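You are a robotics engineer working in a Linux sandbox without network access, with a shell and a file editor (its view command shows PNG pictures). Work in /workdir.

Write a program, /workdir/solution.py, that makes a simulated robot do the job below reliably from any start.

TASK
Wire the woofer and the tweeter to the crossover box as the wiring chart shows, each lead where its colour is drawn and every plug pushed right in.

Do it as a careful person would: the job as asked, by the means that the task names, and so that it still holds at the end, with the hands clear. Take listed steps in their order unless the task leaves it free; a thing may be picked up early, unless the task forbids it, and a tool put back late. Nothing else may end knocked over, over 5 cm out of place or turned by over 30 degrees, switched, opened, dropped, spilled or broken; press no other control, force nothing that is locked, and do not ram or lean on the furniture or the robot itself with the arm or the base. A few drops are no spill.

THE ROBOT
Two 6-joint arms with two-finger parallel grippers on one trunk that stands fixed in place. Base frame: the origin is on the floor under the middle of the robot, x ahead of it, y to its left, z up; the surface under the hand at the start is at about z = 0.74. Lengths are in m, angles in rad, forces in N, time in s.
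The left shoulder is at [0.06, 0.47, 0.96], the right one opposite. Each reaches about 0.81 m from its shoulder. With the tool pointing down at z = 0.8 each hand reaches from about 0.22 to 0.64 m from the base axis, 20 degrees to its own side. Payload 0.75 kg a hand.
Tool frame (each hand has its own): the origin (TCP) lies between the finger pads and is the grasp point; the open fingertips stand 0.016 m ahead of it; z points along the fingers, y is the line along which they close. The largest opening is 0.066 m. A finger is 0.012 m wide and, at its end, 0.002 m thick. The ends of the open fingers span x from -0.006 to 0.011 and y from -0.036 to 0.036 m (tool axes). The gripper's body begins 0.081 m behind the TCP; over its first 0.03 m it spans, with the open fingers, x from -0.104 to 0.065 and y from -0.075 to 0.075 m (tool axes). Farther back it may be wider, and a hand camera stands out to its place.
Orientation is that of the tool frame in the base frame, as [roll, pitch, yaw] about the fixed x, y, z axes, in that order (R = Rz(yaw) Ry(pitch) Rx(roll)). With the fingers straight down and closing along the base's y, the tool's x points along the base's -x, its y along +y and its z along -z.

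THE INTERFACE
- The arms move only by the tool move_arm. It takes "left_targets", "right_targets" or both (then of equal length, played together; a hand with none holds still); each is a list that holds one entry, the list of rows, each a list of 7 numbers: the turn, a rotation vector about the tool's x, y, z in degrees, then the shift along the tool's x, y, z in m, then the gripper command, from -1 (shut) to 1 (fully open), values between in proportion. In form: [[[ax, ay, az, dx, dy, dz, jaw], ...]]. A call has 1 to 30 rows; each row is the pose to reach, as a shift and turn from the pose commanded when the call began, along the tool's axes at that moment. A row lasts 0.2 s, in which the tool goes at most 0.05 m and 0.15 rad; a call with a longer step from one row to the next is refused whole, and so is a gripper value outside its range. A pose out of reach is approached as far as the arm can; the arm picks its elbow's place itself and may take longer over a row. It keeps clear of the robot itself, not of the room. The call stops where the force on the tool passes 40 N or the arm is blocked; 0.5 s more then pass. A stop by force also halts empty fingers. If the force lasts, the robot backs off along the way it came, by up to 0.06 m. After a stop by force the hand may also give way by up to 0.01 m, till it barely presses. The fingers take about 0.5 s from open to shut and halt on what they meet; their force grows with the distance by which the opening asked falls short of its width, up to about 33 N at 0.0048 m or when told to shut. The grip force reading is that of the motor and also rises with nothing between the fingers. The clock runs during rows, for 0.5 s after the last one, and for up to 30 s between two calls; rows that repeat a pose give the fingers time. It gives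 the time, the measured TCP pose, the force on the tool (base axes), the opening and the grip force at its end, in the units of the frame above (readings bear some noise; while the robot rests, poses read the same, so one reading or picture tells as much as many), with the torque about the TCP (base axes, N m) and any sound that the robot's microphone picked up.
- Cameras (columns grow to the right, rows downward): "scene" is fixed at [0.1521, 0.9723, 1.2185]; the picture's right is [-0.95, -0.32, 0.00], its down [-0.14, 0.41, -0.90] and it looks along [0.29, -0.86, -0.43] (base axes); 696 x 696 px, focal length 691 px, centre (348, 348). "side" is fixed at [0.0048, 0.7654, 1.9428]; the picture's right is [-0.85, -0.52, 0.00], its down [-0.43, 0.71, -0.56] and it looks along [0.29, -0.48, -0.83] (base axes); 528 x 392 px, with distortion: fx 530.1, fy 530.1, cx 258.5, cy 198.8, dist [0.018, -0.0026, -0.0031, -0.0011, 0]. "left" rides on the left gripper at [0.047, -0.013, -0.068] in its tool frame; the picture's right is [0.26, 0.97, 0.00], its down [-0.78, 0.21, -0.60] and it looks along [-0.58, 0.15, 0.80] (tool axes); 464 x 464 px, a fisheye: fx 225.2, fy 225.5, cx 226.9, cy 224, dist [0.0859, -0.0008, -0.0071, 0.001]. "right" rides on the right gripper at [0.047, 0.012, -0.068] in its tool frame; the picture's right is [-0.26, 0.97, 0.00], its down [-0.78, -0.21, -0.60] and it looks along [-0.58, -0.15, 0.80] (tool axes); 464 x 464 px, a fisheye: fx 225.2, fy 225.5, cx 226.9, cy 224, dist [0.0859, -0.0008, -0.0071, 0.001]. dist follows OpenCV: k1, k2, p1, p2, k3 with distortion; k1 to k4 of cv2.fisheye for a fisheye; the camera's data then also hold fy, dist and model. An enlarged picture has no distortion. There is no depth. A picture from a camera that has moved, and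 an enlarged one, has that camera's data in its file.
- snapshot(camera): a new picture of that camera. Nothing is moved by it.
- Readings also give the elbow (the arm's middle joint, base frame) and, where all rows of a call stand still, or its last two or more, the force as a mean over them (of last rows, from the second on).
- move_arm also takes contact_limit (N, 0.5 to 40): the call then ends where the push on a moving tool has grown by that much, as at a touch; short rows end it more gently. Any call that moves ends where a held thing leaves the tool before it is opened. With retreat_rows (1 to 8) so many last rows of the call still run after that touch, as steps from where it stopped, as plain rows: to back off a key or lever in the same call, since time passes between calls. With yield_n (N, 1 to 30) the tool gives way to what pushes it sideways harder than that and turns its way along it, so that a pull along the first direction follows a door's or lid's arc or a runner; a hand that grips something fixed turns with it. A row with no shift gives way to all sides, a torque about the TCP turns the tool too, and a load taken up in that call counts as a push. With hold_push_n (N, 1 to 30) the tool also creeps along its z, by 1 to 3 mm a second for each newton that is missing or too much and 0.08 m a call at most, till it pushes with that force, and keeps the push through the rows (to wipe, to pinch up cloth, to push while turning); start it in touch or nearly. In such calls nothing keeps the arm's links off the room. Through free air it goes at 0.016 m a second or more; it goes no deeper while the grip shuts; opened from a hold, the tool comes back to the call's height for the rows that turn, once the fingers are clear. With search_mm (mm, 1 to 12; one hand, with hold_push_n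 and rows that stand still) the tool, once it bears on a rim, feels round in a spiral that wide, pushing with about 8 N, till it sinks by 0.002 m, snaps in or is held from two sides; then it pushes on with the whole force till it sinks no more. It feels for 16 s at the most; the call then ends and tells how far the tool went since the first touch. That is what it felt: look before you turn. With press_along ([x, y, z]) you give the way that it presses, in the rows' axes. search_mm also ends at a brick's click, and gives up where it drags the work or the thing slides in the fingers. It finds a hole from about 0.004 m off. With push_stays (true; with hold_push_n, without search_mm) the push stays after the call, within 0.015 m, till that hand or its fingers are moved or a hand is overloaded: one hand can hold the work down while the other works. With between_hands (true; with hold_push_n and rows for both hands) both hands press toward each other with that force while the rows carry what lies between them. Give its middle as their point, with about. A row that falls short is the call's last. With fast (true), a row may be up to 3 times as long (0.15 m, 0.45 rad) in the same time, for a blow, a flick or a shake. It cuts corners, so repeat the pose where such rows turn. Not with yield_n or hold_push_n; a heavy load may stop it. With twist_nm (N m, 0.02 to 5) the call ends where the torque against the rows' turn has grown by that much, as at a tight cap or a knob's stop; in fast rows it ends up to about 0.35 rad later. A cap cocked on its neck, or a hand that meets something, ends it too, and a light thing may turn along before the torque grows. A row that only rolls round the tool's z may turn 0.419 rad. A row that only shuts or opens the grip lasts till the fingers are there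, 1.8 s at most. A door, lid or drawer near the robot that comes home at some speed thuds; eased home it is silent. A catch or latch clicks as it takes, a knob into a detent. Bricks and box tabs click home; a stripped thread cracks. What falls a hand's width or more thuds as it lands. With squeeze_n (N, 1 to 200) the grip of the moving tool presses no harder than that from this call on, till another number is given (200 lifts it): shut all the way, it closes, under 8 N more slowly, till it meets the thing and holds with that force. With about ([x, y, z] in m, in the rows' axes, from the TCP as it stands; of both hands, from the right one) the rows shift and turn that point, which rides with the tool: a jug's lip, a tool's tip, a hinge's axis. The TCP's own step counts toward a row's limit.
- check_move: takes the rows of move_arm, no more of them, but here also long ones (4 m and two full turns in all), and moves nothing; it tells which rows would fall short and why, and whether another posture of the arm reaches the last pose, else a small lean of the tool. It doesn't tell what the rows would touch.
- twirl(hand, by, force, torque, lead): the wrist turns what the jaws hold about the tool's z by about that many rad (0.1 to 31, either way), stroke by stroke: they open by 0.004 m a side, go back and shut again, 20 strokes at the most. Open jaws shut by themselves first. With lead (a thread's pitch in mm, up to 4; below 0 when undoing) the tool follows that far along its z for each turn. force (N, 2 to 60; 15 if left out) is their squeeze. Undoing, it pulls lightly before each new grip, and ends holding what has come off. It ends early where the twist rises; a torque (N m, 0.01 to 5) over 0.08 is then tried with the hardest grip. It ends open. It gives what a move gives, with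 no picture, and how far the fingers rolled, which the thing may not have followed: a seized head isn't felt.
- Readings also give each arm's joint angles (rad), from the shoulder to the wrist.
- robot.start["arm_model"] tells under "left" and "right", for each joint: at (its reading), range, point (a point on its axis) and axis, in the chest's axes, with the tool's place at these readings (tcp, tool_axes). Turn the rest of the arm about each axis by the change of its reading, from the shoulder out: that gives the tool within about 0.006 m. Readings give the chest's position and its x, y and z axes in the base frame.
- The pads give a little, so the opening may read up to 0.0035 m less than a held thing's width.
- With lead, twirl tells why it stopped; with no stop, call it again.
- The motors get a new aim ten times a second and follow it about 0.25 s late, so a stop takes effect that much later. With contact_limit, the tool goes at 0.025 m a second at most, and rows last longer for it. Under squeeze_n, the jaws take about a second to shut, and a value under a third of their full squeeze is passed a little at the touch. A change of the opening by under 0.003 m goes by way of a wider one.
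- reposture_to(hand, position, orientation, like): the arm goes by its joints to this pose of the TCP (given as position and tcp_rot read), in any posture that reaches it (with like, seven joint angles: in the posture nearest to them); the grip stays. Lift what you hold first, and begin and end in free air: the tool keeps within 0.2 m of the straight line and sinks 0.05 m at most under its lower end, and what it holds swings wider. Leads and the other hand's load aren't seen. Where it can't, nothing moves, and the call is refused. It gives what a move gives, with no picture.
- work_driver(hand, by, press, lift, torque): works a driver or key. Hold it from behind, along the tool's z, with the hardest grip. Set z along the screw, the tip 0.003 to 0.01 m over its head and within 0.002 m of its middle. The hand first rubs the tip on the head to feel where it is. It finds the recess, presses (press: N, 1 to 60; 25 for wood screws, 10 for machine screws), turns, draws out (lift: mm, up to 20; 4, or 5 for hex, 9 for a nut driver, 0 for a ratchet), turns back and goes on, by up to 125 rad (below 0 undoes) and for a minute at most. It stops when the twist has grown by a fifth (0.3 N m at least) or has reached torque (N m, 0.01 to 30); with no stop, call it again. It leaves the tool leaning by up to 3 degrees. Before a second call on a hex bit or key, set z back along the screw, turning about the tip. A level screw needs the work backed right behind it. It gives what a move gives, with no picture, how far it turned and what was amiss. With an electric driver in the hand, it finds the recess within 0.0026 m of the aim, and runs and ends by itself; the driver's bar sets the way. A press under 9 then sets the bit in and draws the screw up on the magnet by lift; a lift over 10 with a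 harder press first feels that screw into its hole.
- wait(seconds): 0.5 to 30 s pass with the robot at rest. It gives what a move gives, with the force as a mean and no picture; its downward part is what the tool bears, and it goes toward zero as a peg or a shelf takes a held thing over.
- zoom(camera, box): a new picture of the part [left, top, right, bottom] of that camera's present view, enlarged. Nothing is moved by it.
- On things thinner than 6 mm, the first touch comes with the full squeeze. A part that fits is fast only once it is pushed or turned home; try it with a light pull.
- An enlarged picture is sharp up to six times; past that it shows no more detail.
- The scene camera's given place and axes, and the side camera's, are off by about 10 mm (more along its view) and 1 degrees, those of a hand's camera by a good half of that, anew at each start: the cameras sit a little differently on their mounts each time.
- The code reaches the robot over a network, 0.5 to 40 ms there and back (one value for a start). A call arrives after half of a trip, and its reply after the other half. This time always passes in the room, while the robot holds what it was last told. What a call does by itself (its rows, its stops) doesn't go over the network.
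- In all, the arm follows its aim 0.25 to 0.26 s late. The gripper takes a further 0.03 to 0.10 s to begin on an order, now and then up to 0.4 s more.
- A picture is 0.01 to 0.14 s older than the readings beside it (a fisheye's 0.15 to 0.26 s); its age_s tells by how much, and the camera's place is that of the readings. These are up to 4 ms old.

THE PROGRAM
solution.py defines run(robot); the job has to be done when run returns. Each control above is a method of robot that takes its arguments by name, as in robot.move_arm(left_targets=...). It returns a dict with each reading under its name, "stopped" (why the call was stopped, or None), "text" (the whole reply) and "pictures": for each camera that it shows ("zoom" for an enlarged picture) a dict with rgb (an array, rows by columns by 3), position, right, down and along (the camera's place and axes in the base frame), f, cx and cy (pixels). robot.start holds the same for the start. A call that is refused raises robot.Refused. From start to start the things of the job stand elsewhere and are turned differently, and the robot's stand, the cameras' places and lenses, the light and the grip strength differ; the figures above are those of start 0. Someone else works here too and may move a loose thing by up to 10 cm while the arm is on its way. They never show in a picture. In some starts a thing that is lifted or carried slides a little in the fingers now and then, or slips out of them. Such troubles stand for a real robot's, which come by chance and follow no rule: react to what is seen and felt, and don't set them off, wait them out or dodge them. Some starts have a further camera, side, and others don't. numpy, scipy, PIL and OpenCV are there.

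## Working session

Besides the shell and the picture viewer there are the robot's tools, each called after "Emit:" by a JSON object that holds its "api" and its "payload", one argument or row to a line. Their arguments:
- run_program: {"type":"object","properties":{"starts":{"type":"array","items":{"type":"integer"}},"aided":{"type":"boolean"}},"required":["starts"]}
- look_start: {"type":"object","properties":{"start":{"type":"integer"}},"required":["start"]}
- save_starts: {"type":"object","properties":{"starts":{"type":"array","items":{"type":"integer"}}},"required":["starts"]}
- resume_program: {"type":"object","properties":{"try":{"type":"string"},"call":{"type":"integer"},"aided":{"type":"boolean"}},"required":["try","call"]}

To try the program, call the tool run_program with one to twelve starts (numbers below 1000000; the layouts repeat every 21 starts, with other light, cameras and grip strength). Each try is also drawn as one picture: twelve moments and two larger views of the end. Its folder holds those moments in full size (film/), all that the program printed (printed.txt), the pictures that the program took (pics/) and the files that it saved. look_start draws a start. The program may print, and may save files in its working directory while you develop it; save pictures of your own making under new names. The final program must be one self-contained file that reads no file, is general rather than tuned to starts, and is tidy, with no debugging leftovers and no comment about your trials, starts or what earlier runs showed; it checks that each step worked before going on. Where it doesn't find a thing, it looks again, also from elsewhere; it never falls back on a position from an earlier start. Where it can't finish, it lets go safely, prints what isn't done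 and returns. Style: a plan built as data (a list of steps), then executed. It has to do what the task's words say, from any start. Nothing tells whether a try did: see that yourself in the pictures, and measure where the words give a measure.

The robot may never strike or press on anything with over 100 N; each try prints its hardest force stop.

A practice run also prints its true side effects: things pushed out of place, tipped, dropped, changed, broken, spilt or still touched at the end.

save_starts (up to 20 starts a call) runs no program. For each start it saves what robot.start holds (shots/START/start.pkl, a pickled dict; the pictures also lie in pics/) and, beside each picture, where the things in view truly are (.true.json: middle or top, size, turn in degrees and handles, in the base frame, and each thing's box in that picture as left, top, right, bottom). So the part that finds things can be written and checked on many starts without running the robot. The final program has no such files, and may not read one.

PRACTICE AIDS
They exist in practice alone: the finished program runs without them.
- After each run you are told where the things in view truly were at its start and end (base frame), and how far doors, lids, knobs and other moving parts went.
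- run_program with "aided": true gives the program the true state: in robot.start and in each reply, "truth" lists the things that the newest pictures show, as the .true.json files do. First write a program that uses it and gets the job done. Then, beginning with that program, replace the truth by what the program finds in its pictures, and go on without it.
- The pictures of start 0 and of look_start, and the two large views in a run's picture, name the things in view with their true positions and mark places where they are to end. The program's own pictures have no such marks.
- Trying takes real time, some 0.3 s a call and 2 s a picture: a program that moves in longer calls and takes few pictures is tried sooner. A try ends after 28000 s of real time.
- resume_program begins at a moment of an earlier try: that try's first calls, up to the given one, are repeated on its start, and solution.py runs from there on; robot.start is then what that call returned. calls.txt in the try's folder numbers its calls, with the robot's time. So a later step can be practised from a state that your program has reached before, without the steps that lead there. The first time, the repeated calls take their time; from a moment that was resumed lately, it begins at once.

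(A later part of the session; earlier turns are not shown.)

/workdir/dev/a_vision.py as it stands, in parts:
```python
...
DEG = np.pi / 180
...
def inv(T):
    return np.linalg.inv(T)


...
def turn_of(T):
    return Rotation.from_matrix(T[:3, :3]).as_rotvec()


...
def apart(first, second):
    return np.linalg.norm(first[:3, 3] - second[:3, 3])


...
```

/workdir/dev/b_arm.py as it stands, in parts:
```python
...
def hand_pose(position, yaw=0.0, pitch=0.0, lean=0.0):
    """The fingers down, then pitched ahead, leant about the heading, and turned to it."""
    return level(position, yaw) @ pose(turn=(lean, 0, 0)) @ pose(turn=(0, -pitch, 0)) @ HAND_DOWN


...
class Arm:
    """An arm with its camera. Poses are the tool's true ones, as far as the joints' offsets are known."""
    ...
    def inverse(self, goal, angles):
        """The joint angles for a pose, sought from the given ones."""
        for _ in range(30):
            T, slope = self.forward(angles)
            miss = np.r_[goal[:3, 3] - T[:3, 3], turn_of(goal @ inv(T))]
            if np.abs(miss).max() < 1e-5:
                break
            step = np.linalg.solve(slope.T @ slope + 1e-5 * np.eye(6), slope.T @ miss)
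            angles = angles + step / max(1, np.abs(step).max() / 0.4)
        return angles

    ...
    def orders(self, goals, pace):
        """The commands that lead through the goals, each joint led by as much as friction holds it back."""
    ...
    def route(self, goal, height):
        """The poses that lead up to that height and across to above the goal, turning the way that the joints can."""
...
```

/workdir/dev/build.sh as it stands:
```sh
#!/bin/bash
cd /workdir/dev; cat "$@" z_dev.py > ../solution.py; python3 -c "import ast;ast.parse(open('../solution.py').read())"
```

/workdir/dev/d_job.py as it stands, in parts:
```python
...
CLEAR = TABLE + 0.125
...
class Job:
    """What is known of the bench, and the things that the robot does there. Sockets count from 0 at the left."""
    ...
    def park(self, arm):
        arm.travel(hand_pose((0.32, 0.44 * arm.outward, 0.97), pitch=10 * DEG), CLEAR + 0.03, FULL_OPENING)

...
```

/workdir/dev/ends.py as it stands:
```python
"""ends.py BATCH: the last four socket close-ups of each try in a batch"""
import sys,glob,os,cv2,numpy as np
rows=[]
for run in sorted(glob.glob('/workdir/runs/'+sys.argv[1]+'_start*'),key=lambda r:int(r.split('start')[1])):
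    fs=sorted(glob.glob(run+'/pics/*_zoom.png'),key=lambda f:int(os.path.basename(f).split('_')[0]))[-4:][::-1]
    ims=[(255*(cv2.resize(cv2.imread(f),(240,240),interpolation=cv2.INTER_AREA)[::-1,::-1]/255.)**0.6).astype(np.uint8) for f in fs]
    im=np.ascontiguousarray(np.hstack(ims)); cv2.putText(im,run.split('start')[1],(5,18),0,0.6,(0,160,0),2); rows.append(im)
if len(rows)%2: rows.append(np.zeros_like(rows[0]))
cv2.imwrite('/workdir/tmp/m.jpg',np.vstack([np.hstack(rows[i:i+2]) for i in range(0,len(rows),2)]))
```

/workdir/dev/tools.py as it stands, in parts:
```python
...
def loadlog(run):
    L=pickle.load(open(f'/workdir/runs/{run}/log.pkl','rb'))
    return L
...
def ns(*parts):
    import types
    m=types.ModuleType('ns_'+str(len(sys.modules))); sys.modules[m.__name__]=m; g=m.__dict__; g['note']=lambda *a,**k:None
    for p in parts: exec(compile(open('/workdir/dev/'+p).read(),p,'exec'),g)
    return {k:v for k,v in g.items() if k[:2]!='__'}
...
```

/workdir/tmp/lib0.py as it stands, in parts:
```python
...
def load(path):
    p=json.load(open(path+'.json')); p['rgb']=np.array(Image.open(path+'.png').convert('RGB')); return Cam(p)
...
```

Emit:
{"api": "run_program", "payload": {
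  "starts": [4200,4201,4202,4203,4204,4205,4206,4207,4208,4209,4210]
}}

```text
start 4200: the program ran to its end; ended at 515 s after 451 calls; force stops 0; side effects: none; picture: runs/054_start4200/film.png
truly, at the start (base frame, m): red test lead middle [0.345, 0.389, 0.743]; red plug middle [0.413, 0.482, 0.746], turned -56.0 degrees; red plug middle [0.457, 0.415, 0.746], turned -56.0 degrees; black test lead middle [0.321, 0.172, 0.743]; black plug middle [0.385, 0.268, 0.746], turned -54.0 degrees; black plug middle [0.432, 0.203, 0.746], turned -54.0 degrees; yellow test lead middle [0.337, 0.053, 0.743]; yellow plug middle [0.441, 0.102, 0.746], turned -85.0 degrees; yellow plug middle [0.447, 0.022, 0.746], turned -85.0 degrees; blue test lead middle [0.26, -0.128, 0.742]; blue plug middle [0.357, -0.067, 0.746], turned -78.0 degrees; blue plug middle [0.374, -0.145, 0.746], turned -78.0 degrees; woofer test box middle [0.595, 0.369, 0.784], turned -86.0 degrees; crossover box middle [0.573, 0.136, 0.782], turned -90.0 degrees; tweeter test box middle [0.597, -0.121, 0.784], turned -89.0 degrees
truly, at the end (base frame, m): red test lead middle [0.396, 0.309, 0.759]; red plug middle [0.507, 0.389, 0.78], turned -86.0 degrees; red plug middle [0.487, 0.225, 0.78], turned -90.0 degrees; black test lead middle [0.398, 0.259, 0.759]; black plug middle [0.511, 0.337, 0.78], turned -86.0 degrees; black plug middle [0.488, 0.173, 0.78], turned -90.0 degrees; yellow test lead middle [0.413, -0.029, 0.758]; yellow plug middle [0.488, 0.097, 0.78], turned -90.0 degrees; yellow plug middle [0.511, -0.148, 0.78], turned -89.0 degrees; blue test lead middle [0.397, -0.031, 0.759]; blue plug middle [0.488, 0.045, 0.78], turned -90.0 degrees; blue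 plug middle [0.51, -0.096, 0.78], turned -89.0 degrees; thumb nut middle [0.36, -0.435, 0.747], turned -90.0 degrees; thumb nut middle [0.39, -0.51, 0.747], turned -90.0 degrees; grey coil middle [0.44, -0.425, 0.749], turned -65.0 degrees; thumb nut middle [0.46, -0.51, 0.747], turned -90.0 degrees
the hand cameras: the right arm fell short
All eight plugs are right in.

start 4201: the program ran to its end; ended at 581 s after 499 calls; force stops 0; side effects: none; picture: runs/054_start4201/film.png
truly, at the start (base frame, m): red test lead middle [0.306, 0.187, 0.743]; red plug middle [0.399, 0.24, 0.746], turned -81.0 degrees; red plug middle [0.427, 0.166, 0.746], turned -85.0 degrees; black test lead middle [0.311, 0.172, 0.744]; black plug middle [0.423, 0.202, 0.746], turned -98.0 degrees; black plug middle [0.413, 0.121, 0.746], turned -95.0 degrees; yellow test lead middle [0.301, -0.121, 0.743]; yellow plug middle [0.391, -0.049, 0.746], turned -72.0 degrees; yellow plug middle [0.416, -0.125, 0.746], turned -72.0 degrees; blue test lead middle [0.283, -0.309, 0.743]; blue plug middle [0.364, -0.227, 0.746], turned -65.0 degrees; blue plug middle [0.397, -0.3, 0.746], turned -65.0 degrees; crossover box middle [0.546, -0.009, 0.782], turned -89.0 degrees; woofer test box middle [0.548, 0.227, 0.784], turned -92.0 degrees; tweeter test box middle [0.532, -0.274, 0.784], turned -94.0 degrees
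truly, at the end (base frame, m): red test lead middle [0.363, 0.151, 0.764]; red plug middle [0.463, 0.256, 0.78], turned -91.0 degrees; red plug middle [0.458, 0.079, 0.78], turned -89.0 degrees; black test lead middle [0.362, 0.122, 0.764]; black plug middle [0.462, 0.204, 0.78], turned -92.0 degrees; black plug middle [0.46, 0.027, 0.78], turned -89.0 degrees; yellow test lead middle [0.363, -0.167, 0.763]; yellow plug middle [0.461, -0.049, 0.78], turned -89.0 degrees; yellow plug middle [0.444, -0.293, 0.78], turned -94.0 degrees; blue test lead middle [0.352, -0.165, 0.76]; blue plug middle [0.462, -0.101, 0.78], turned -89.0 degrees; blue plug middle [0.448, -0.242, 0.78], turned -94.0 degrees; thumb nut middle [0.31, -0.585, 0.747], turned -90.0 degrees; grey coil middle [0.39, -0.575, 0.749], turned -65.0 degrees; new diaphragm middle [0.335, 0.605, 0.748], turned -98.0 degrees; cream coil middle [0.485, -0.555, 0.753], turned -105.0 degrees
the black plug in LOW -: a lead pulls at the black plug
All eight plugs are right in.

start 4202: the program ran to its end; ended at 586 s after 492 calls; force stops 0; side effects: none; picture: runs/054_start4202/film.png
truly, at the start (base frame, m): red test lead middle [0.401, 0.451, 0.743]; red plug middle [0.506, 0.498, 0.746], turned -87.0 degrees; red plug middle [0.511, 0.418, 0.746], turned -87.0 degrees; black test lead middle [0.336, 0.23, 0.743]; black plug middle [0.451, 0.234, 0.746], turned -109.0 degrees; black plug middle [0.425, 0.158, 0.746], turned -109.0 degrees; yellow test lead middle [0.355, 0.094, 0.743]; yellow plug middle [0.47, 0.098, 0.746], turned -109.0 degrees; yellow plug middle [0.444, 0.022, 0.746], turned -109.0 degrees; blue test lead middle [0.379, -0.035, 0.743]; blue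 plug middle [0.49, -0.061, 0.746], turned -124.0 degrees; blue plug middle [0.446, -0.128, 0.746], turned -124.0 degrees
truly, at the end (base frame, m): red test lead middle [0.46, 0.317, 0.761]; red plug middle [0.552, 0.411, 0.78], turned -93.0 degrees; red plug middle [0.565, 0.226, 0.78], turned -90.0 degrees; black test lead middle [0.459, 0.265, 0.759]; black plug middle [0.55, 0.359, 0.78], turned -93.0 degrees; black plug middle [0.565, 0.174, 0.78], turned -90.0 degrees; yellow test lead middle [0.47, -0.018, 0.762]; yellow plug middle [0.564, 0.098, 0.78], turned -90.0 degrees; yellow plug middle [0.557, -0.14, 0.78], turned -93.0 degrees; blue test lead middle [0.457, -0.025, 0.762]; blue plug middle [0.564, 0.045, 0.78], turned -90.0 degrees; blue plug middle [0.561, -0.088, 0.78], turned -94.0 degrees; thumb nut middle [0.41, -0.435, 0.747], turned -90.0 degrees; thumb nut middle [0.44, -0.51, 0.747], turned -90.0 degrees; grey coil middle [0.49, -0.425, 0.749], turned -65.0 degrees; thumb nut middle [0.51, -0.51, 0.747], turned -90.0 degrees
All eight plugs are right in.

start 4203: the program ran to its end; ended at 606 s after 524 calls; force stops 0; side effects: none; picture: runs/054_start4203/film.png
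truly, at the start (base frame, m): red test lead middle [0.316, 0.106, 0.743]; red plug middle [0.404, 0.18, 0.746], turned -70.0 degrees; red plug middle [0.431, 0.104, 0.746], turned -70.0 degrees; black test lead middle [0.272, -0.022, 0.743]; black plug middle [0.384, -0.002, 0.746], turned -97.0 degrees; black plug middle [0.372, -0.085, 0.747], turned -104.0 degrees; yellow test lead middle [0.32, -0.128, 0.743]; yellow plug middle [0.431, -0.126, 0.746], turned -110.0 degrees; yellow plug middle [0.411, -0.205, 0.746], turned -111.0 degrees; blue test lead middle [0.284, -0.259, 0.743]; blue plug middle [0.398, -0.251, 0.746], turned -106.0 degrees; blue plug middle [0.376, -0.328, 0.746], turned -106.0 degrees; tweeter test box middle [0.595, -0.325, 0.784], turned -93.0 degrees; crossover box middle [0.588, -0.069, 0.782], turned -89.0 degrees; woofer test box middle [0.6, 0.185, 0.784], turned -90.0 degrees
truly, at the end (base frame, m): red test lead middle [0.407, 0.112, 0.768]; red plug middle [0.514, 0.211, 0.78], turned -89.0 degrees; red plug middle [0.501, 0.02, 0.78], turned -89.0 degrees; black test lead middle [0.411, 0.062, 0.758]; black plug middle [0.514, 0.159, 0.78], turned -90.0 degrees; black plug middle [0.501, -0.032, 0.78], turned -89.0 degrees; yellow test lead middle [0.415, -0.226, 0.764]; yellow plug middle [0.503, -0.108, 0.78], turned -89.0 degrees; yellow plug middle [0.508, -0.347, 0.78], turned -93.0 degrees; blue test lead middle [0.403, -0.227, 0.76]; blue plug middle [0.504, -0.16, 0.78], turned -89.0 degrees; blue plug middle [0.51, -0.295, 0.78], turned -93.0 degrees; new diaphragm middle [0.385, 0.555, 0.748], turned -98.0 degrees; thumb nut middle [0.36, -0.635, 0.747], turned -90.0 degrees; grey coil middle [0.44, -0.625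, 0.749], turned -65.0 degrees; reject tray middle [0.525, 0.535, 0.752], turned -90.0 degrees
the yellow plug in HIGH +: a lead pulls at the yellow plug
the yellow plug in HIGH +: a lead pulls at the yellow plug
All eight plugs are right in.

start 4204: the program ran to its end; ended at 560 s after 483 calls; force stops 0; side effects: none; picture: runs/054_start4204/film.png
truly, at the start (base frame, m): red test lead middle [0.316, 0.208, 0.743]; red plug middle [0.402, 0.284, 0.746], turned -69.0 degrees; red plug middle [0.431, 0.209, 0.746], turned -69.0 degrees; black test lead middle [0.29, 0.049, 0.743]; black plug middle [0.391, 0.104, 0.746], turned -82.0 degrees; black plug middle [0.403, 0.025, 0.746], turned -82.0 degrees; yellow test lead middle [0.329, -0.106, 0.743]; yellow plug middle [0.408, -0.023, 0.746], turned -64.0 degrees; yellow plug middle [0.443, -0.095, 0.746], turned -64.0 degrees; blue test lead middle [0.294, -0.243, 0.743]; blue plug middle [0.401, -0.204, 0.746], turned -90.0 degrees; blue plug middle [0.401, -0.284, 0.746], turned -90.0 degrees; tweeter test box middle [0.585, -0.221, 0.784], turned -84.0 degrees; crossover box middle [0.583, 0.024, 0.782], turned -88.0 degrees; woofer test box middle [0.577, 0.271, 0.784], turned -90.0 degrees
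truly, at the end (base frame, m): red test lead middle [0.394, 0.203, 0.759]; red plug middle [0.491, 0.297, 0.78], turned -89.0 degrees; red plug middle [0.494, 0.111, 0.78], turned -88.0 degrees; black test lead middle [0.393, 0.151, 0.766]; black plug middle [0.491, 0.245, 0.78], turned -89.0 degrees; black plug middle [0.496, 0.059, 0.78], turned -88.0 degrees; yellow test lead middle [0.41, -0.14, 0.764]; yellow plug middle [0.499, -0.017, 0.78], turned -88.0 degrees; yellow plug middle [0.502, -0.256, 0.78], turned -84.0 degrees; blue test lead middle [0.395, -0.14, 0.76]; blue plug middle [0.5, -0.069, 0.78], turned -88.0 degrees; blue plug middle [0.497, -0.204, 0.78], turned -84.0 degrees; thumb nut middle [0.36, -0.535, 0.747], turned -90.0 degrees; grey coil middle [0.44, -0.525, 0.749], turned -65.0 degrees; thumb nut middle [0.39, -0.61, 0.747], turned -90.0 degrees; new diaphragm middle [0.385, 0.655, 0.748], turned -98.0 degrees
All eight plugs are right in.

start 4205: the program ran to its end; ended at 546 s after 480 calls; force stops 0; side effects: none; picture: runs/054_start4205/film.png
truly, at the start (base frame, m): red test lead middle [0.257, 0.288, 0.743]; red plug middle [0.372, 0.287, 0.746], turned -111.0 degrees; red plug middle [0.344, 0.212, 0.746], turned -111.0 degrees; black test lead middle [0.244, 0.102, 0.743]; black plug middle [0.357, 0.125, 0.746], turned -99.0 degrees; black plug middle [0.344, 0.046, 0.746], turned -99.0 degrees; yellow test lead middle [0.273, -0.093, 0.743]; yellow plug middle [0.377, -0.043, 0.746], turned -85.0 degrees; yellow plug middle [0.384, -0.122, 0.746], turned -85.0 degrees; blue test lead middle [0.316, -0.339, 0.743]; blue plug middle [0.385, -0.247, 0.746], turned -57.0 degrees; blue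 plug middle [0.428, -0.314, 0.746], turned -57.0 degrees; woofer test box middle [0.537, 0.224, 0.784], turned -96.0 degrees; crossover box middle [0.534, -0.026, 0.782], turned -97.0 degrees; tweeter test box middle [0.55, -0.265, 0.784], turned -90.0 degrees
truly, at the end (base frame, m): red test lead middle [0.358, 0.173, 0.761]; red plug middle [0.455, 0.259, 0.78], turned -96.0 degrees; red plug middle [0.46, 0.075, 0.78], turned -97.0 degrees; black test lead middle [0.353, 0.12, 0.759]; black plug middle [0.449, 0.207, 0.78], turned -96.0 degrees; black plug middle [0.453, 0.023, 0.78], turned -97.0 degrees; yellow test lead middle [0.365, -0.172, 0.763]; yellow plug middle [0.444, -0.053, 0.78], turned -97.0 degrees; yellow plug middle [0.464, -0.291, 0.78], turned -90.0 degrees; blue test lead middle [0.347, -0.171, 0.761]; blue plug middle [0.437, -0.104, 0.78], turned -97.0 degrees; blue plug middle [0.464, -0.239, 0.78], turned -90.0 degrees; thumb nut middle [0.31, -0.585, 0.747], turned -90.0 degrees; grey coil middle [0.39, -0.575, 0.749], turned -65.0 degrees; new diaphragm middle [0.335, 0.605, 0.748], turned -98.0 degrees; cream coil middle [0.485, -0.555, 0.753], turned -105.0 degrees
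All eight plugs are right in.

start 4206: the program ran to its end; ended at 606 s after 498 calls; force stops 0; side effects: none; picture: runs/054_start4206/film.png
truly, at the start (base frame, m): red test lead middle [0.354, 0.295, 0.745]; red plug middle [0.432, 0.381, 0.746], turned -65.0 degrees; red plug middle [0.467, 0.309, 0.746], turned -61.0 degrees; black test lead middle [0.362, 0.241, 0.743]; black plug middle [0.477, 0.236, 0.746], turned -112.0 degrees; black plug middle [0.446, 0.162, 0.746], turned -113.0 degrees; yellow test lead middle [0.366, 0.015, 0.743]; yellow plug middle [0.475, 0.05, 0.746], turned -93.0 degrees; yellow plug middle [0.472, -0.03, 0.746], turned -93.0 degrees; blue test lead middle [0.366, -0.144, 0.743]; blue plug middle [0.468, -0.09, 0.746], turned -82.0 degrees; blue plug middle [0.478, -0.169, 0.746], turned -82.0 degrees; tweeter test box middle [0.644, -0.13, 0.784], turned -95.0 degrees; crossover box middle [0.65, 0.135, 0.782], turned -90.0 degrees
truly, at the end (base frame, m): red test lead middle [0.457, 0.318, 0.758]; red plug middle [0.544, 0.416, 0.78], turned -90.0 degrees; red plug middle [0.564, 0.225, 0.78], turned -90.0 degrees; black test lead middle [0.457, 0.266, 0.759]; black plug middle [0.544, 0.364, 0.78], turned -91.0 degrees; black plug middle [0.564, 0.173, 0.78], turned -90.0 degrees; yellow test lead middle [0.471, -0.022, 0.762]; yellow plug middle [0.564, 0.097, 0.78], turned -90.0 degrees; yellow plug middle [0.556, -0.149, 0.78], turned -95.0 degrees; blue test lead middle [0.459, -0.038, 0.763]; blue plug middle [0.564, 0.045, 0.78], turned -90.0 degrees; blue plug middle [0.56, -0.097, 0.78], turned -95.0 degrees; thumb nut middle [0.41, -0.435, 0.747], turned -90.0 degrees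; thumb nut middle [0.44, -0.51, 0.747], turned -90.0 degrees; grey coil middle [0.49, -0.425, 0.749], turned -65.0 degrees; thumb nut middle [0.51, -0.51, 0.747], turned -90.0 degrees
the blue plug in HIGH -: a lead pulls at the blue plug
All eight plugs are right in.

start 4207: the program ran to its end; ended at 596 s after 517 calls; force stops 0; side effects: none; picture: runs/054_start4207/film.png
truly, at the start (base frame, m): red test lead middle [0.333, 0.431, 0.743]; red plug middle [0.448, 0.436, 0.746], turned -108.0 degrees; red plug middle [0.424, 0.36, 0.746], turned -108.0 degrees; black test lead middle [0.308, 0.213, 0.743]; black plug middle [0.423, 0.218, 0.746], turned -108.0 degrees; black plug middle [0.398, 0.142, 0.746], turned -108.0 degrees; yellow test lead middle [0.295, 0.07, 0.743]; yellow plug middle [0.409, 0.082, 0.746], turned -105.0 degrees; yellow plug middle [0.389, 0.005, 0.746], turned -104.0 degrees; blue test lead middle [0.295, -0.148, 0.743]; blue plug middle [0.41, -0.139, 0.746], turned -106.0 degrees; blue plug middle [0.388, -0.216, 0.746], turned -106.0 degrees; tweeter test box middle [0.587, -0.155, 0.784], turned -99.0 degrees; crossover box middle [0.6, 0.085, 0.782], turned -90.0 degrees; woofer test box middle [0.588, 0.325, 0.784], turned -98.0 degrees
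truly, at the end (base frame, m): red test lead middle [0.412, 0.27, 0.761]; red plug middle [0.506, 0.362, 0.78], turned -98.0 degrees; red plug middle [0.514, 0.175, 0.78], turned -90.0 degrees; black test lead middle [0.41, 0.219, 0.759]; black plug middle [0.499, 0.31, 0.78], turned -97.0 degrees; black plug middle [0.514, 0.123, 0.78], turned -90.0 degrees; yellow test lead middle [0.41, -0.052, 0.764]; yellow plug middle [0.514, 0.047, 0.78], turned -90.0 degrees; yellow plug middle [0.5, -0.166, 0.78], turned -100.0 degrees; blue test lead middle [0.407, -0.051, 0.76]; blue plug middle [0.514, -0.005, 0.78], turned -90.0 degrees; blue plug middle [0.508, -0.114, 0.78], turned -100.0 degrees; thumb nut middle [0.36, -0.485, 0.747], turned -90.0 degrees; grey coil middle [0.44, -0.475, 0.749], turned -65.0 degrees; thumb nut middle [0.39, -0.56, 0.747], turned -90.0 degrees; thumb nut middle [0.46, -0.56, 0.747], turned -90.0 degrees
All eight plugs are right in.

start 4208: the program ran to its end; ended at 504 s after 453 calls; force stops 0; side effects: none; picture: runs/054_start4208/film.png
truly, at the start (base frame, m): red test lead middle [0.257, 0.428, 0.742]; red plug middle [0.37, 0.407, 0.746], turned -121.0 degrees; red plug middle [0.328, 0.338, 0.746], turned -121.0 degrees; black test lead middle [0.279, 0.213, 0.743]; black plug middle [0.393, 0.232, 0.746], turned -101.0 degrees; black plug middle [0.378, 0.153, 0.746], turned -101.0 degrees; yellow test lead middle [0.315, 0.014, 0.743]; yellow plug middle [0.42, 0.06, 0.746], turned -87.0 degrees; yellow plug middle [0.425, -0.02, 0.746], turned -87.0 degrees; blue test lead middle [0.254, -0.055, 0.743]; blue plug middle [0.367, -0.081, 0.746], turned -121.0 degrees; blue plug middle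 [0.322, -0.147, 0.746], turned -125.0 degrees; woofer test box middle [0.575, 0.39, 0.784], turned -89.0 degrees; tweeter test box middle [0.585, -0.105, 0.784], turned -88.0 degrees; crossover box middle [0.582, 0.134, 0.782], turned -94.0 degrees
truly, at the end (base frame, m): red test lead middle [0.396, 0.323, 0.761]; red plug middle [0.489, 0.415, 0.78], turned -89.0 degrees; red plug middle [0.503, 0.23, 0.78], turned -94.0 degrees; black test lead middle [0.395, 0.271, 0.759]; black plug middle [0.489, 0.363, 0.78], turned -89.0 degrees; black plug middle [0.499, 0.178, 0.78], turned -94.0 degrees; yellow test lead middle [0.407, -0.016, 0.763]; yellow plug middle [0.493, 0.102, 0.78], turned -94.0 degrees; yellow plug middle [0.501, -0.134, 0.78], turned -88.0 degrees; blue test lead middle [0.391, -0.017, 0.76]; blue plug middle [0.489, 0.05, 0.78], turned -94.0 degrees; blue plug middle [0.498, -0.082, 0.78], turned -88.0 degrees; thumb nut middle [0.36, -0.435, 0.747], turned -90.0 degrees; thumb nut middle [0.39, -0.51, 0.747], turned -90.0 degrees; grey coil middle [0.44, -0.425, 0.749], turned -65.0 degrees; thumb nut middle [0.46, -0.51, 0.747], turned -90.0 degrees
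All eight plugs are right in.

start 4209: the program ran to its end; ended at 680 s after 570 calls; force stops 0; side effects: none; picture: runs/054_start4209/film.png
truly, at the start (base frame, m): red test lead middle [0.342, 0.136, 0.743]; red plug middle [0.445, 0.187, 0.746], turned -84.0 degrees; red plug middle [0.453, 0.107, 0.746], turned -84.0 degrees; black test lead middle [0.357, -0.044, 0.743]; black plug middle [0.446, 0.028, 0.746], turned -71.0 degrees; black plug middle [0.472, -0.048, 0.746], turned -71.0 degrees; yellow test lead middle [0.347, -0.166, 0.743]; yellow plug middle [0.439, -0.097, 0.746], turned -73.0 degrees; yellow plug middle [0.462, -0.173, 0.746], turned -73.0 degrees; blue test lead middle [0.406, -0.317, 0.743]; blue plug middle [0.518, -0.342, 0.746], turned -123.0 degrees; blue plug middle [0.475, -0.409, 0.746], turned -123.0 degrees; tweeter test box middle [0.649, -0.296, 0.784], turned -90.0 degrees; crossover box middle [0.65, -0.065, 0.782], turned -90.0 degrees
truly, at the end (base frame, m): red test lead middle [0.464, 0.122, 0.759]; red plug middle [0.557, 0.221, 0.78], turned -91.0 degrees; red plug middle [0.564, 0.025, 0.78], turned -90.0 degrees; black test lead middle [0.463, 0.071, 0.758]; black plug middle [0.556, 0.169, 0.78], turned -92.0 degrees; black plug middle [0.564, -0.027, 0.78], turned -90.0 degrees; yellow test lead middle [0.469, -0.212, 0.762]; yellow plug middle [0.564, -0.103, 0.78], turned -90.0 degrees; yellow plug middle [0.563, -0.322, 0.78], turned -90.0 degrees; blue test lead middle [0.459, -0.212, 0.76]; blue plug middle [0.564, -0.155, 0.78], turned -90.0 degrees; blue plug middle [0.563, -0.27, 0.78], turned -90.0 degrees; new diaphragm middle [0.435, 0.555, 0.748], turned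 -98.0 degrees; thumb nut middle [0.41, -0.635, 0.747], turned -90.0 degrees; grey coil middle [0.49, -0.625, 0.749], turned -65.0 degrees; reject tray middle [0.575, 0.535, 0.752], turned -90.0 degrees
the black plug in LOW -: a lead pulls at the black plug
All eight plugs are right in.

start 4210: the program ran to its end; ended at 538 s after 460 calls; force stops 0; side effects: none; picture: runs/054_start4210/film.png
truly, at the start (base frame, m): red test lead middle [0.24, 0.198, 0.741]; red plug middle [0.35, 0.233, 0.746], turned -93.0 degrees; red plug middle [0.346, 0.153, 0.746], turned -93.0 degrees; black test lead middle [0.303, 0.105, 0.743]; black plug middle [0.424, 0.113, 0.746], turned -116.0 degrees; black plug middle [0.389, 0.041, 0.746], turned -116.0 degrees; yellow test lead middle [0.313, -0.079, 0.743]; yellow plug middle [0.422, -0.042, 0.746], turned -91.0 degrees; yellow plug middle [0.42, -0.122, 0.746], turned -91.0 degrees; blue test lead middle [0.36, -0.209, 0.743]; blue plug middle [0.469, -0.171, 0.746], turned -91.0 degrees; blue plug middle [0.467, -0.251, 0.746], turned -91.0 degrees; woofer test box middle [0.572, 0.217, 0.784], turned -89.0 degrees; crossover box middle [0.592, -0.027, 0.782], turned -90.0 degrees; tweeter test box middle [0.59, -0.289, 0.784], turned -91.0 degrees
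truly, at the end (base frame, m): red test lead middle [0.395, 0.145, 0.765]; red plug middle [0.486, 0.242, 0.78], turned -89.0 degrees; red plug middle [0.506, 0.063, 0.78], turned -90.0 degrees; black test lead middle [0.399, 0.085, 0.759]; black plug middle [0.486, 0.19, 0.78], turned -89.0 degrees; black plug middle [0.506, 0.011, 0.78], turned -90.0 degrees; yellow test lead middle [0.413, -0.186, 0.773]; yellow plug middle [0.507, -0.066, 0.78], turned -89.0 degrees; yellow plug middle [0.504, -0.312, 0.78], turned -92.0 degrees; blue test lead middle [0.405, -0.187, 0.761]; blue plug middle [0.507, -0.117, 0.78], turned -90.0 degrees; blue plug middle [0.505, -0.261, 0.78], turned -91.0 degrees; thumb nut middle [0.36, -0.585, 0.747], turned -90.0 degrees; grey coil middle [0.44, -0.575, 0.749], turned -65.0 degrees; new diaphragm middle [0.385, 0.605, 0.748], turned -98.0 degrees; thumb nut middle [0.39, -0.66, 0.747], turned -90.0 degrees
All eight plugs are right in.
```

```bash
cd /workdir/runs/054_start4200; ls; head -12 calls.txt | cut -c1-600; grep -l "hand cameras" ../*/printed.txt | head; cd /workdir/dev; python3 ends.py 054
```

```text
calls.txt
film
film.png
pics
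printed.txt
solution.py
1 2.6 s move_arm
2 2.6 s snapshot
3 7.2 s move_arm
4 8.7 s move_arm
5 8.8 s snapshot
6 13.5 s move_arm
7 13.6 s snapshot
8 16.5 s move_arm
9 16.5 s zoom
10 16.6 s zoom
11 19.7 s move_arm
12 19.7 s zoom
../054_start4200/printed.txt
```

View /workdir/tmp/m.jpg

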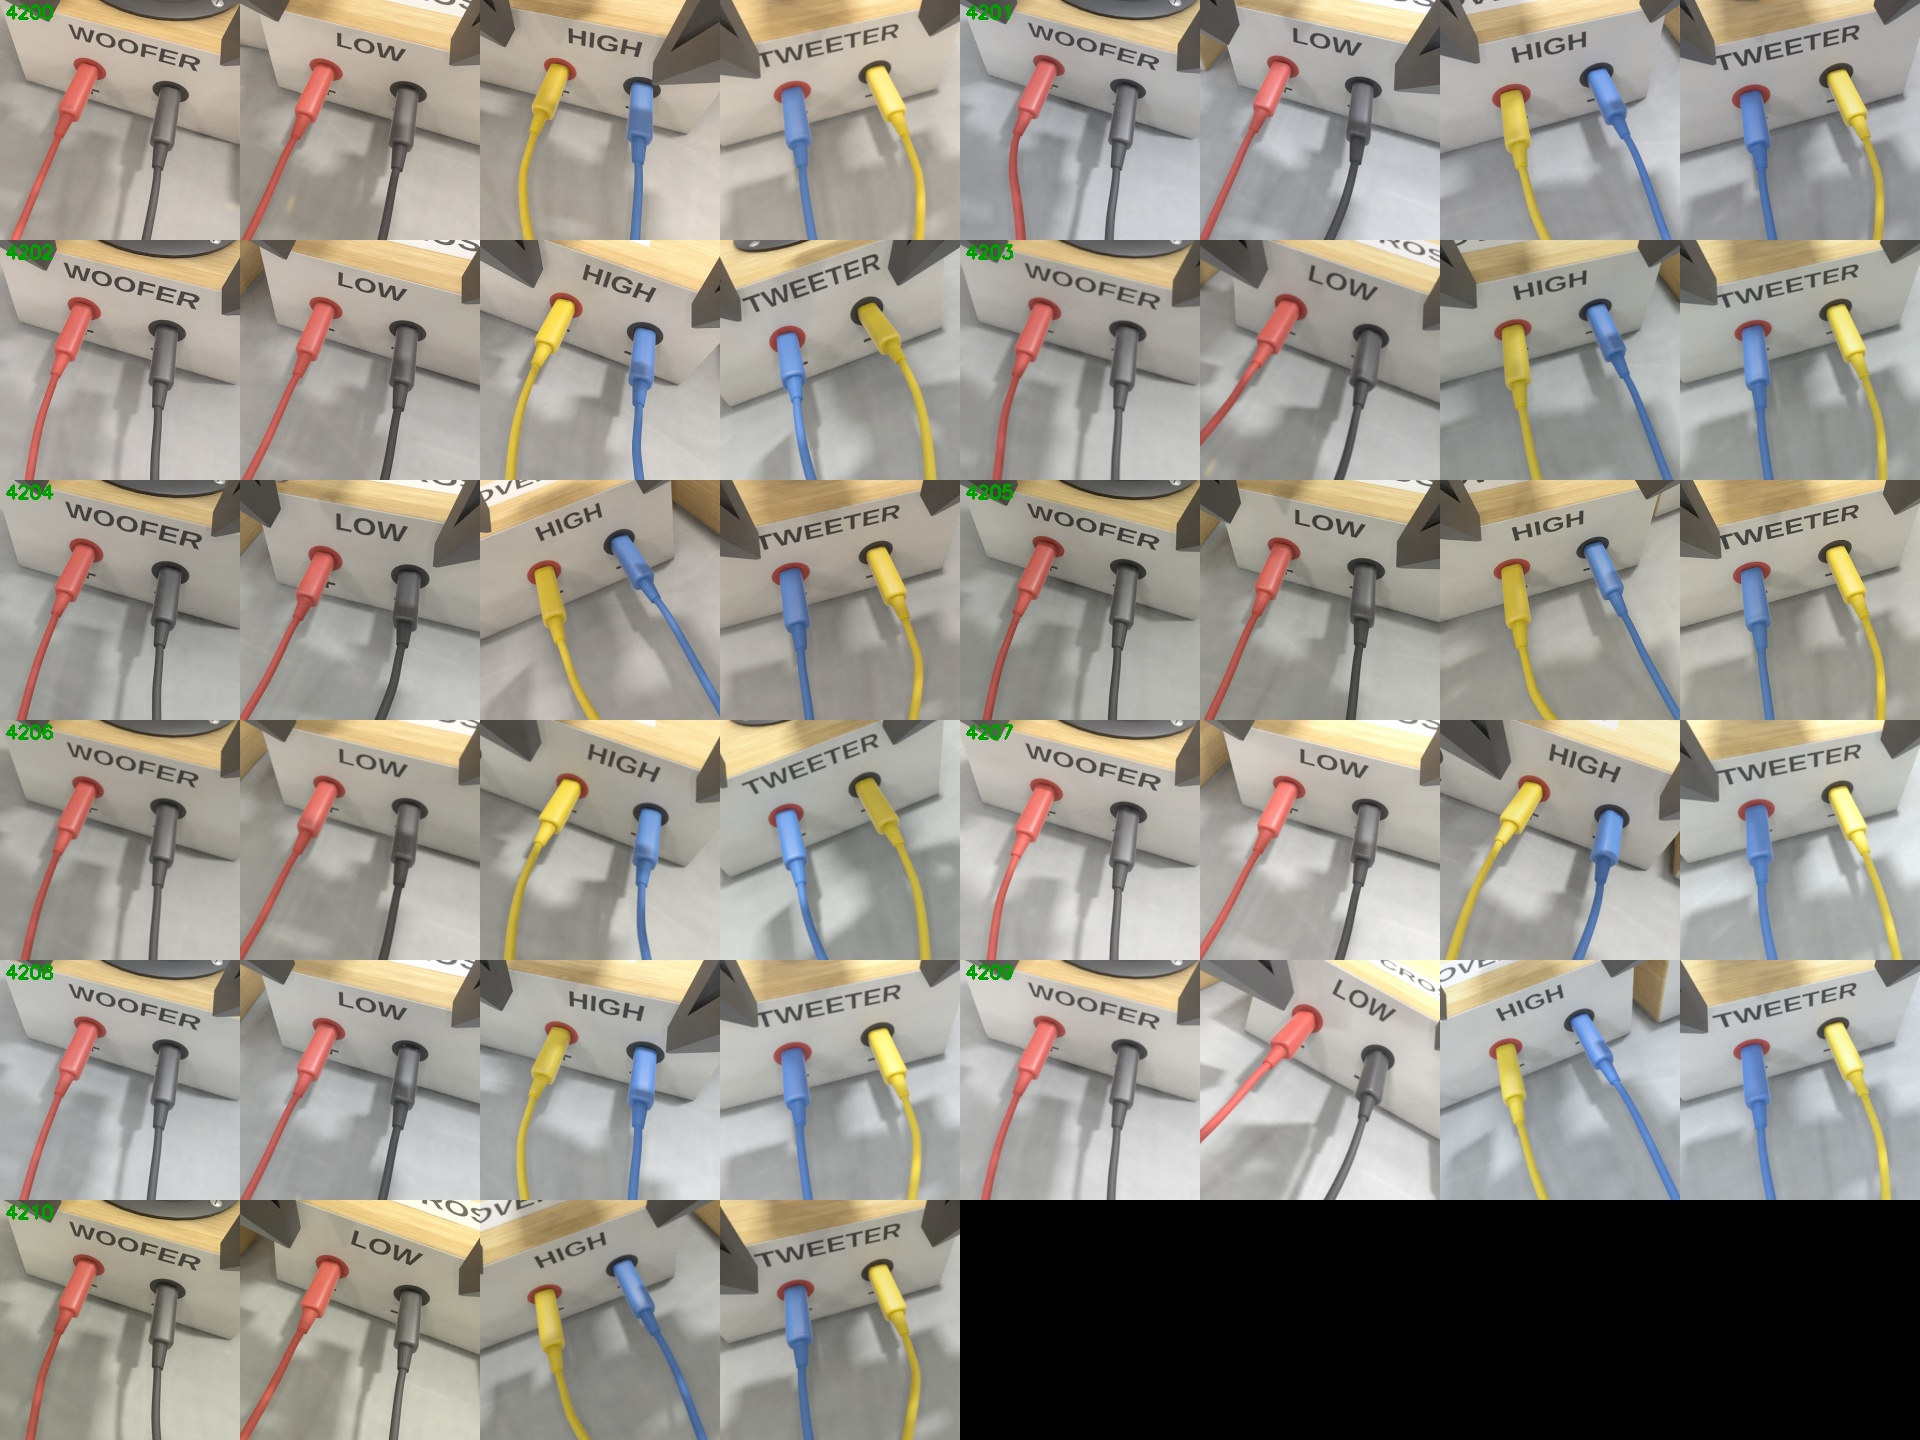

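Emit:
{"api": "save_starts", "payload": {
  "starts": [4200]
}}

```text
shots/4200: start.pkl, pics/000_scene.true.json, pics/000_right.true.json, pics/000_left.true.json, pics/000_side.true.json
```

```bash
cd /workdir/dev; cat > t103.py <<'EOF'
from tools import *
from types import SimpleNamespace as S
g=ns('a_vision.py','b_arm.py','c_bench.py','d_job.py'); globals().update(g)
st=pickle.load(open('/workdir/shots/4200/start.pkl','rb'))
print(st['text'])
job=Job(S(start=st)); arm=job.arms[1]
print(arm.read)
goal=hand_pose((0.32, 0.44 * arm.outward, 0.97), pitch=10 * DEG)
goals=arm.route(goal,CLEAR+.03)
a=arm.read
for c in arm.orders(goals+[goal],0.03):
    a=arm.inverse(c,a); print(c[:3,3].round(3),a.round(2))
EOF
python3 t103.py
cat > x_first.py <<'EOF'


def run(robot):
    job = Job(robot)
    for arm in job.arms * 2:
        try:
            job.park(arm)
        except Trouble as t:
            print(t, arm.reply["text"])
EOF
./build.sh a_vision.py b_arm.py c_bench.py d_job.py x_first.py
```

```text
t: 0.0
left_position: [0.4685, 0.357, 1.0205]
left_tcp_rot: [3.138, -0.014, -3.142]
left_wrist_force: [0.5, -1.2, 0.1]
left_torque: [-0.02, -0.02, -0.03]
left_grip_width: 0.0661
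left_finger_force: 0.0
left_joint angles: [0.271, 0.234, 0.0, 1.396, 0.002, 1.525, 0.269]
left_elbow: [0.1837, 0.4355, 1.2382]
right_position: [0.3537, 0.0063, 0.9854]
right_tcp_rot: [-3.129, -0.009, -3.14]
right_wrist_force: [-1.2, -2.8, -0.2]
right_torque: [0.13, -0.11, 0.0]
right_grip_width: 0.0659
right_finger_force: 0.0
right_joint angles: [1.018, 0.97, 0.0, 0.244, 0.002, 1.943, 1.016]
right_elbow: [0.2083, -0.2331, 1.0808]
chest position: [-0.0001, -0.0001, 0.9602]
chest axes: [[1.0, 0.0004, 0.0], [-0.0004, 1.0, 0.0], [0.0, 0.0, 1.0]]
[1.02 1.   0.18 0.   1.97 1.02]
[0.35 0.01 0.98] [1.02 1.   0.18 0.   1.97 1.02]
[ 0.35 -0.03  0.92] [ 0.99  1.19  0.06 -0.01  2.17  0.98]
[ 0.36 -0.04  0.92] [ 0.97  1.19  0.06 -0.03  2.17  0.95]
[ 0.38 -0.05  0.92] [ 0.94  1.19  0.06 -0.05  2.17  0.9 ]
[ 0.39 -0.06  0.92] [ 0.91  1.19  0.06 -0.07  2.17  0.85]
[ 0.41 -0.07  0.92] [ 0.88  1.19  0.06 -0.1   2.17  0.78]
[ 0.43 -0.09  0.92] [ 0.84  1.19  0.06 -0.14  2.17  0.71]
[ 0.45 -0.11  0.92] [ 0.8   1.19  0.06 -0.19  2.17  0.61]
[ 0.48 -0.14  0.92] [ 0.75  1.19  0.06 -0.26  2.17  0.5 ]
[ 0.5  -0.18  0.93] [ 0.69  1.19  0.06 -0.35  2.17  0.35]
[ 0.53 -0.23  0.94] [ 0.62  1.19  0.06 -0.48  2.17  0.14]
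[ 0.56 -0.29  0.95] [ 0.55  1.19  0.06 -0.69  2.17 -0.14]
[ 0.57 -0.37  0.99] [ 0.46  1.06  0.33 -0.97  2.1  -0.45]
[ 0.57 -0.45  1.07] [ 0.36  1.06  0.33 -1.49  2.16 -1.06]
[ 0.53 -0.49  1.17] [ 0.25  1.06  0.33 -2.11  2.24 -1.81]
[ 0.5  -0.48  1.22] [ 0.13  1.06  0.33 -2.67  2.29 -2.51]
[ 0.5  -0.48  1.22] [ 0.13  1.06  0.33 -2.67  2.29 -2.51]
```

Emit:
{"api": "run_program", "payload": {
  "starts": [4200],
  "aided": true
}}

```text
start 4200: the program ran to its end; ended at 13 s after 5 calls; force stops 0; side effects: none; picture: runs/056_start4200/film.png
truly, at the start (base frame, m): red test lead middle [0.345, 0.389, 0.743]; red plug middle [0.413, 0.482, 0.746], turned -56.0 degrees; red plug middle [0.457, 0.415, 0.746], turned -56.0 degrees; black test lead middle [0.321, 0.172, 0.743]; black plug middle [0.385, 0.268, 0.746], turned -54.0 degrees; black plug middle [0.432, 0.203, 0.746], turned -54.0 degrees; yellow test lead middle [0.337, 0.053, 0.743]; yellow plug middle [0.441, 0.102, 0.746], turned -85.0 degrees; yellow plug middle [0.447, 0.022, 0.746], turned -85.0 degrees; blue test lead middle [0.26, -0.128, 0.742]; blue plug middle [0.357, -0.067, 0.746], turned -78.0 degrees; blue plug middle [0.374, -0.145, 0.746], turned -78.0 degrees; woofer test box middle [0.595, 0.369, 0.784], turned -86.0 degrees; crossover box middle [0.573, 0.136, 0.782], turned -90.0 degrees; tweeter test box middle [0.597, -0.121, 0.784], turned -89.0 degrees
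truly, at the end (base frame, m): red test lead middle [0.345, 0.389, 0.743]; red plug middle [0.413, 0.482, 0.746], turned -56.0 degrees; red plug middle [0.457, 0.415, 0.746], turned -56.0 degrees; black test lead middle [0.321, 0.172, 0.743]; black plug middle [0.385, 0.268, 0.746], turned -54.0 degrees; black plug middle [0.432, 0.203, 0.746], turned -54.0 degrees; yellow test lead middle [0.337, 0.053, 0.743]; yellow plug middle [0.441, 0.102, 0.746], turned -85.0 degrees; yellow plug middle [0.447, 0.022, 0.746], turned -85.0 degrees; blue test lead middle [0.26, -0.128, 0.742]; blue plug middle [0.357, -0.067, 0.746], turned -78.0 degrees; blue plug middle [0.374, -0.145, 0.746], turned -78.0 degrees; thumb nut middle [0.36, -0.435, 0.747], turned -90.0 degrees; thumb nut middle [0.39, -0.51, 0.747], turned -90.0 degrees; grey coil middle [0.44, -0.425, 0.749], turned -65.0 degrees; thumb nut middle [0.46, -0.51, 0.747], turned -90.0 degrees
the right arm fell short t: 7.2
left_position: [0.3184, 0.4405, 0.9711]
left_tcp_rot: [-3.134, 0.185, -3.14]
left_wrist_force: [2.7, -0.8, 0.3]
left_torque: [0.0, 0.1, -0.02]
left_grip_width: 0.0661
left_finger_force: 0.1
left_joint angles: [0.127, -0.4, 0.0, 2.283, -0.019, 1.075, 0.133]
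left_elbow: [-0.0013, 0.476, 1.2569]
right_position: [0.5731, -0.3783, 0.9913]
right_tcp_rot: [-2.264, -0.545, -2.827]
right_wrist_force: [4.7, 3.9, -0.3]
right_torque: [-0.07, 0.07, -0.12]
right_grip_width: 0.0659
right_finger_force: 0.1
right_joint angles: [0.456, 1.084, 0.0, 0.311, -0.998, 2.122, -0.511]
right_elbow: [0.3228, -0.3444, 1.0476]
right hand out of reach, approached as far as the arm can: row 19 (row 19: the arm is stretched; short by 0.012 m and 0.052 rad)
right joints allow a turn about the tool's z of: [3.665, -2.443]
chest position: [-0.0001, -0.0001, 0.9602]
chest axes: [[1.0, 0.0, 0.0], [0.0, 1.0, 0.0], [0.0, 0.0, 1.0]]
```

```bash
cd /workdir/dev; cat > t104.py <<'EOF'
from tools import *
S={}
for p in glob.glob('/workdir/shots/*/start.pkl'):
    st=pickle.load(open(p,'rb')); S[int(p.split('/')[-2])]={k:v for k,v in st.items() if k!='pictures'}
for p in sorted(glob.glob('/workdir/runs/*/log.pkl')):
    run=p.split('/')[-2]
    try:
        n=int(run.split('start')[1].split('_')[0])
        if n in S: continue
        L=loadlog(run)
        st=L[0]['start']
        if st['t']==0 and 'arm_model' in st: S[n]=st
    except Exception as e: pass
pickle.dump(S,open('/workdir/tmp/starts.pkl','wb'))
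print(len(S))
for k in range(21):
    ss=[s for n,s in S.items() if n%21==k]
    print(k,len(ss),*[f"{side} elbow {min(s[side+'_joint angles'][3] for s in ss):.2f}-{max(s[side+'_joint angles'][3] for s in ss):.2f} pos {np.min([s[side+'_position'] for s in ss],0)} {np.max([s[side+'_position'] for s in ss],0)}" for side in('left','right')])
EOF
timeout 500 python3 t104.py
```

```text
228
0 10 left elbow 1.40-1.66 pos [0.32 0.27 1.02] [0.47 0.38 1.12] right elbow 0.24-0.80 pos [ 0.29 -0.03  0.98] [0.35 0.01 1.07]
1 11 left elbow 1.11-1.43 pos [0.28 0.08 0.99] [0.38 0.16 1.05] right elbow 1.25-1.53 pos [ 0.27 -0.24  0.99] [ 0.4  -0.11  1.11]
2 12 left elbow 1.40-1.83 pos [0.32 0.25 1.01] [0.43 0.4  1.11] right elbow 0.41-1.03 pos [ 0.28 -0.06  0.98] [ 0.35 -0.    1.06]
3 10 left elbow 0.89-1.31 pos [0.28 0.05 0.99] [0.35 0.11 1.07] right elbow 1.34-1.59 pos [ 0.3  -0.26  1.03] [ 0.38 -0.17  1.11]
4 9 left elbow 1.23-1.54 pos [0.26 0.12 1.01] [0.41 0.27 1.1 ] right elbow 1.07-1.41 pos [ 0.28 -0.17  0.99] [ 0.38 -0.07  1.06]
5 8 left elbow 1.12-1.45 pos [0.27 0.08 0.99] [0.34 0.14 1.08] right elbow 1.29-1.53 pos [ 0.26 -0.21  1.01] [ 0.37 -0.13  1.1 ]
6 9 left elbow 1.41-1.77 pos [0.36 0.29 1.01] [0.42 0.42 1.12] right elbow 0.75-1.12 pos [ 0.28 -0.07  0.99] [ 0.35 -0.02  1.05]
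7 11 left elbow 1.40-1.68 pos [0.29 0.2  1.03] [0.45 0.36 1.11] right elbow 0.70-1.16 pos [ 0.28 -0.09  0.99] [ 0.35 -0.03  1.06]
8 9 left elbow 1.44-1.95 pos [0.32 0.26 1.01] [0.45 0.41 1.11] right elbow 0.46-0.99 pos [ 0.29 -0.05  0.98] [ 0.35 -0.    1.07]
9 11 left elbow 0.97-1.25 pos [0.29 0.05 0.99] [0.35 0.12 1.05] right elbow 1.19-1.51 pos [ 0.29 -0.23  0.99] [ 0.42 -0.16  1.11]
10 9 left elbow 1.08-1.42 pos [0.26 0.08 0.99] [0.34 0.15 1.09] right elbow 1.24-1.44 pos [ 0.26 -0.18  1.02] [ 0.38 -0.1   1.1 ]
11 5 left elbow 1.38-1.44 pos [0.31 0.14 1.01] [0.37 0.22 1.07] right elbow 1.00-1.24 pos [ 0.27 -0.11  1.02] [ 0.35 -0.06  1.08]
12 22 left elbow 1.08-1.48 pos [0.26 0.07 0.99] [0.38 0.18 1.08] right elbow 1.29-1.54 pos [ 0.26 -0.22  0.99] [ 0.38 -0.12  1.09]
13 19 left elbow 1.21-1.47 pos [0.3  0.13 0.99] [0.36 0.23 1.11] right elbow 0.98-1.45 pos [ 0.27 -0.14  0.99] [ 0.34 -0.06  1.08]
14 7 left elbow 1.25-1.71 pos [0.3  0.17 1.03] [0.37 0.27 1.11] right elbow 1.09-1.25 pos [ 0.28 -0.1   0.99] [ 0.35 -0.07  1.07]
15 18 left elbow 0.80-1.38 pos [0.28 0.06 0.99] [0.35 0.12 1.06] right elbow 1.23-1.63 pos [ 0.3  -0.28  1.01] [ 0.39 -0.17  1.12]
16 9 left elbow 0.86-1.38 pos [0.28 0.05 0.99] [0.35 0.12 1.07] right elbow 1.43-1.57 pos [ 0.35 -0.27  1.01] [ 0.38 -0.19  1.09]
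17 7 left elbow 1.27-1.52 pos [0.27 0.11 0.99] [0.39 0.22 1.08] right elbow 0.98-1.41 pos [ 0.28 -0.17  0.99] [ 0.38 -0.08  1.07]
18 11 left elbow 1.40-1.70 pos [0.3  0.2  1.01] [0.44 0.37 1.1 ] right elbow 0.68-1.27 pos [ 0.28 -0.1   0.99] [ 0.35 -0.04  1.07]
19 8 left elbow 1.24-1.38 pos [0.26 0.1  0.99] [0.34 0.15 1.09] right elbow 1.27-1.46 pos [ 0.27 -0.21  0.99] [ 0.36 -0.1   1.1 ]
20 13 left elbow 1.09-1.44 pos [0.27 0.07 0.99] [0.34 0.15 1.07] right elbow 1.21-1.52 pos [ 0.26 -0.22  0.99] [ 0.38 -0.1   1.09]
```

```bash
cd /workdir/dev; python3 - <<'EOF'
s=open('b_arm.py').read()
s=s.replace('''        """The joint angles for a pose, sought from the given ones."""
        for _ in range(30):
''','''        """The joint angles for a pose, sought from the given ones with the elbow bent to its usual side."""
        angles = np.r_[angles[:2], max(angles[2], 0.4), angles[3:]]
        for _ in range(30):
''')
open('b_arm.py','w').write(s)
EOF
cat > t105.py <<'EOF'
from tools import *
from types import SimpleNamespace as S
g=ns('a_vision.py','b_arm.py','c_bench.py','d_job.py'); globals().update(g)
pics=pickle.load(open('/workdir/shots/4200/start.pkl','rb'))['pictures']
ST=pickle.load(open('/workdir/tmp/starts.pkl','rb'))
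def dev(st,sides=('left','right')):
    out=[]
    for side in sides:
        arm=Arm(S(start=dict(st,pictures=pics)),side)
        goal=hand_pose((0.32, 0.44 * arm.outward, 0.97), pitch=10 * DEG)
        C=arm.orders(arm.route(goal,CLEAR+.03)+[goal],0.03)
        line=np.linspace(arm.read_pose[:3,3],goal[:3,3],400)
        out.append((max(np.linalg.norm(line-c[:3,3],axis=1).min() for c in C),np.linalg.norm(turn_of(inv(goal)@C[-1])),apart(C[0],arm.read_pose)))
    return np.max(out,0)
r={n:dev(st) for n,st in ST.items()}
print((np.max(list(r.values()),0)*1000).round(1), (r[4200]*1000).round(1))
st=ST[4200]; rng=np.random.default_rng(0); o=[]
for k in range(150):
    s=dict(st); s['right_position']=list(np.array(st['right_position'])+rng.uniform(0,.004)*np.array([.52,.85,.3]))
    o.append(dev(s,('right',)))
print((np.max(o,0)*1000).round(1),(np.median(o,0)*1000).round(1))
EOF
python3 t105.py
```

```text
[ 7.1 19.6  7.1] [ 7.1 12.6  7.1]
[ 8.1 12.6 14.9] [ 6.1 12.6  7. ]
```

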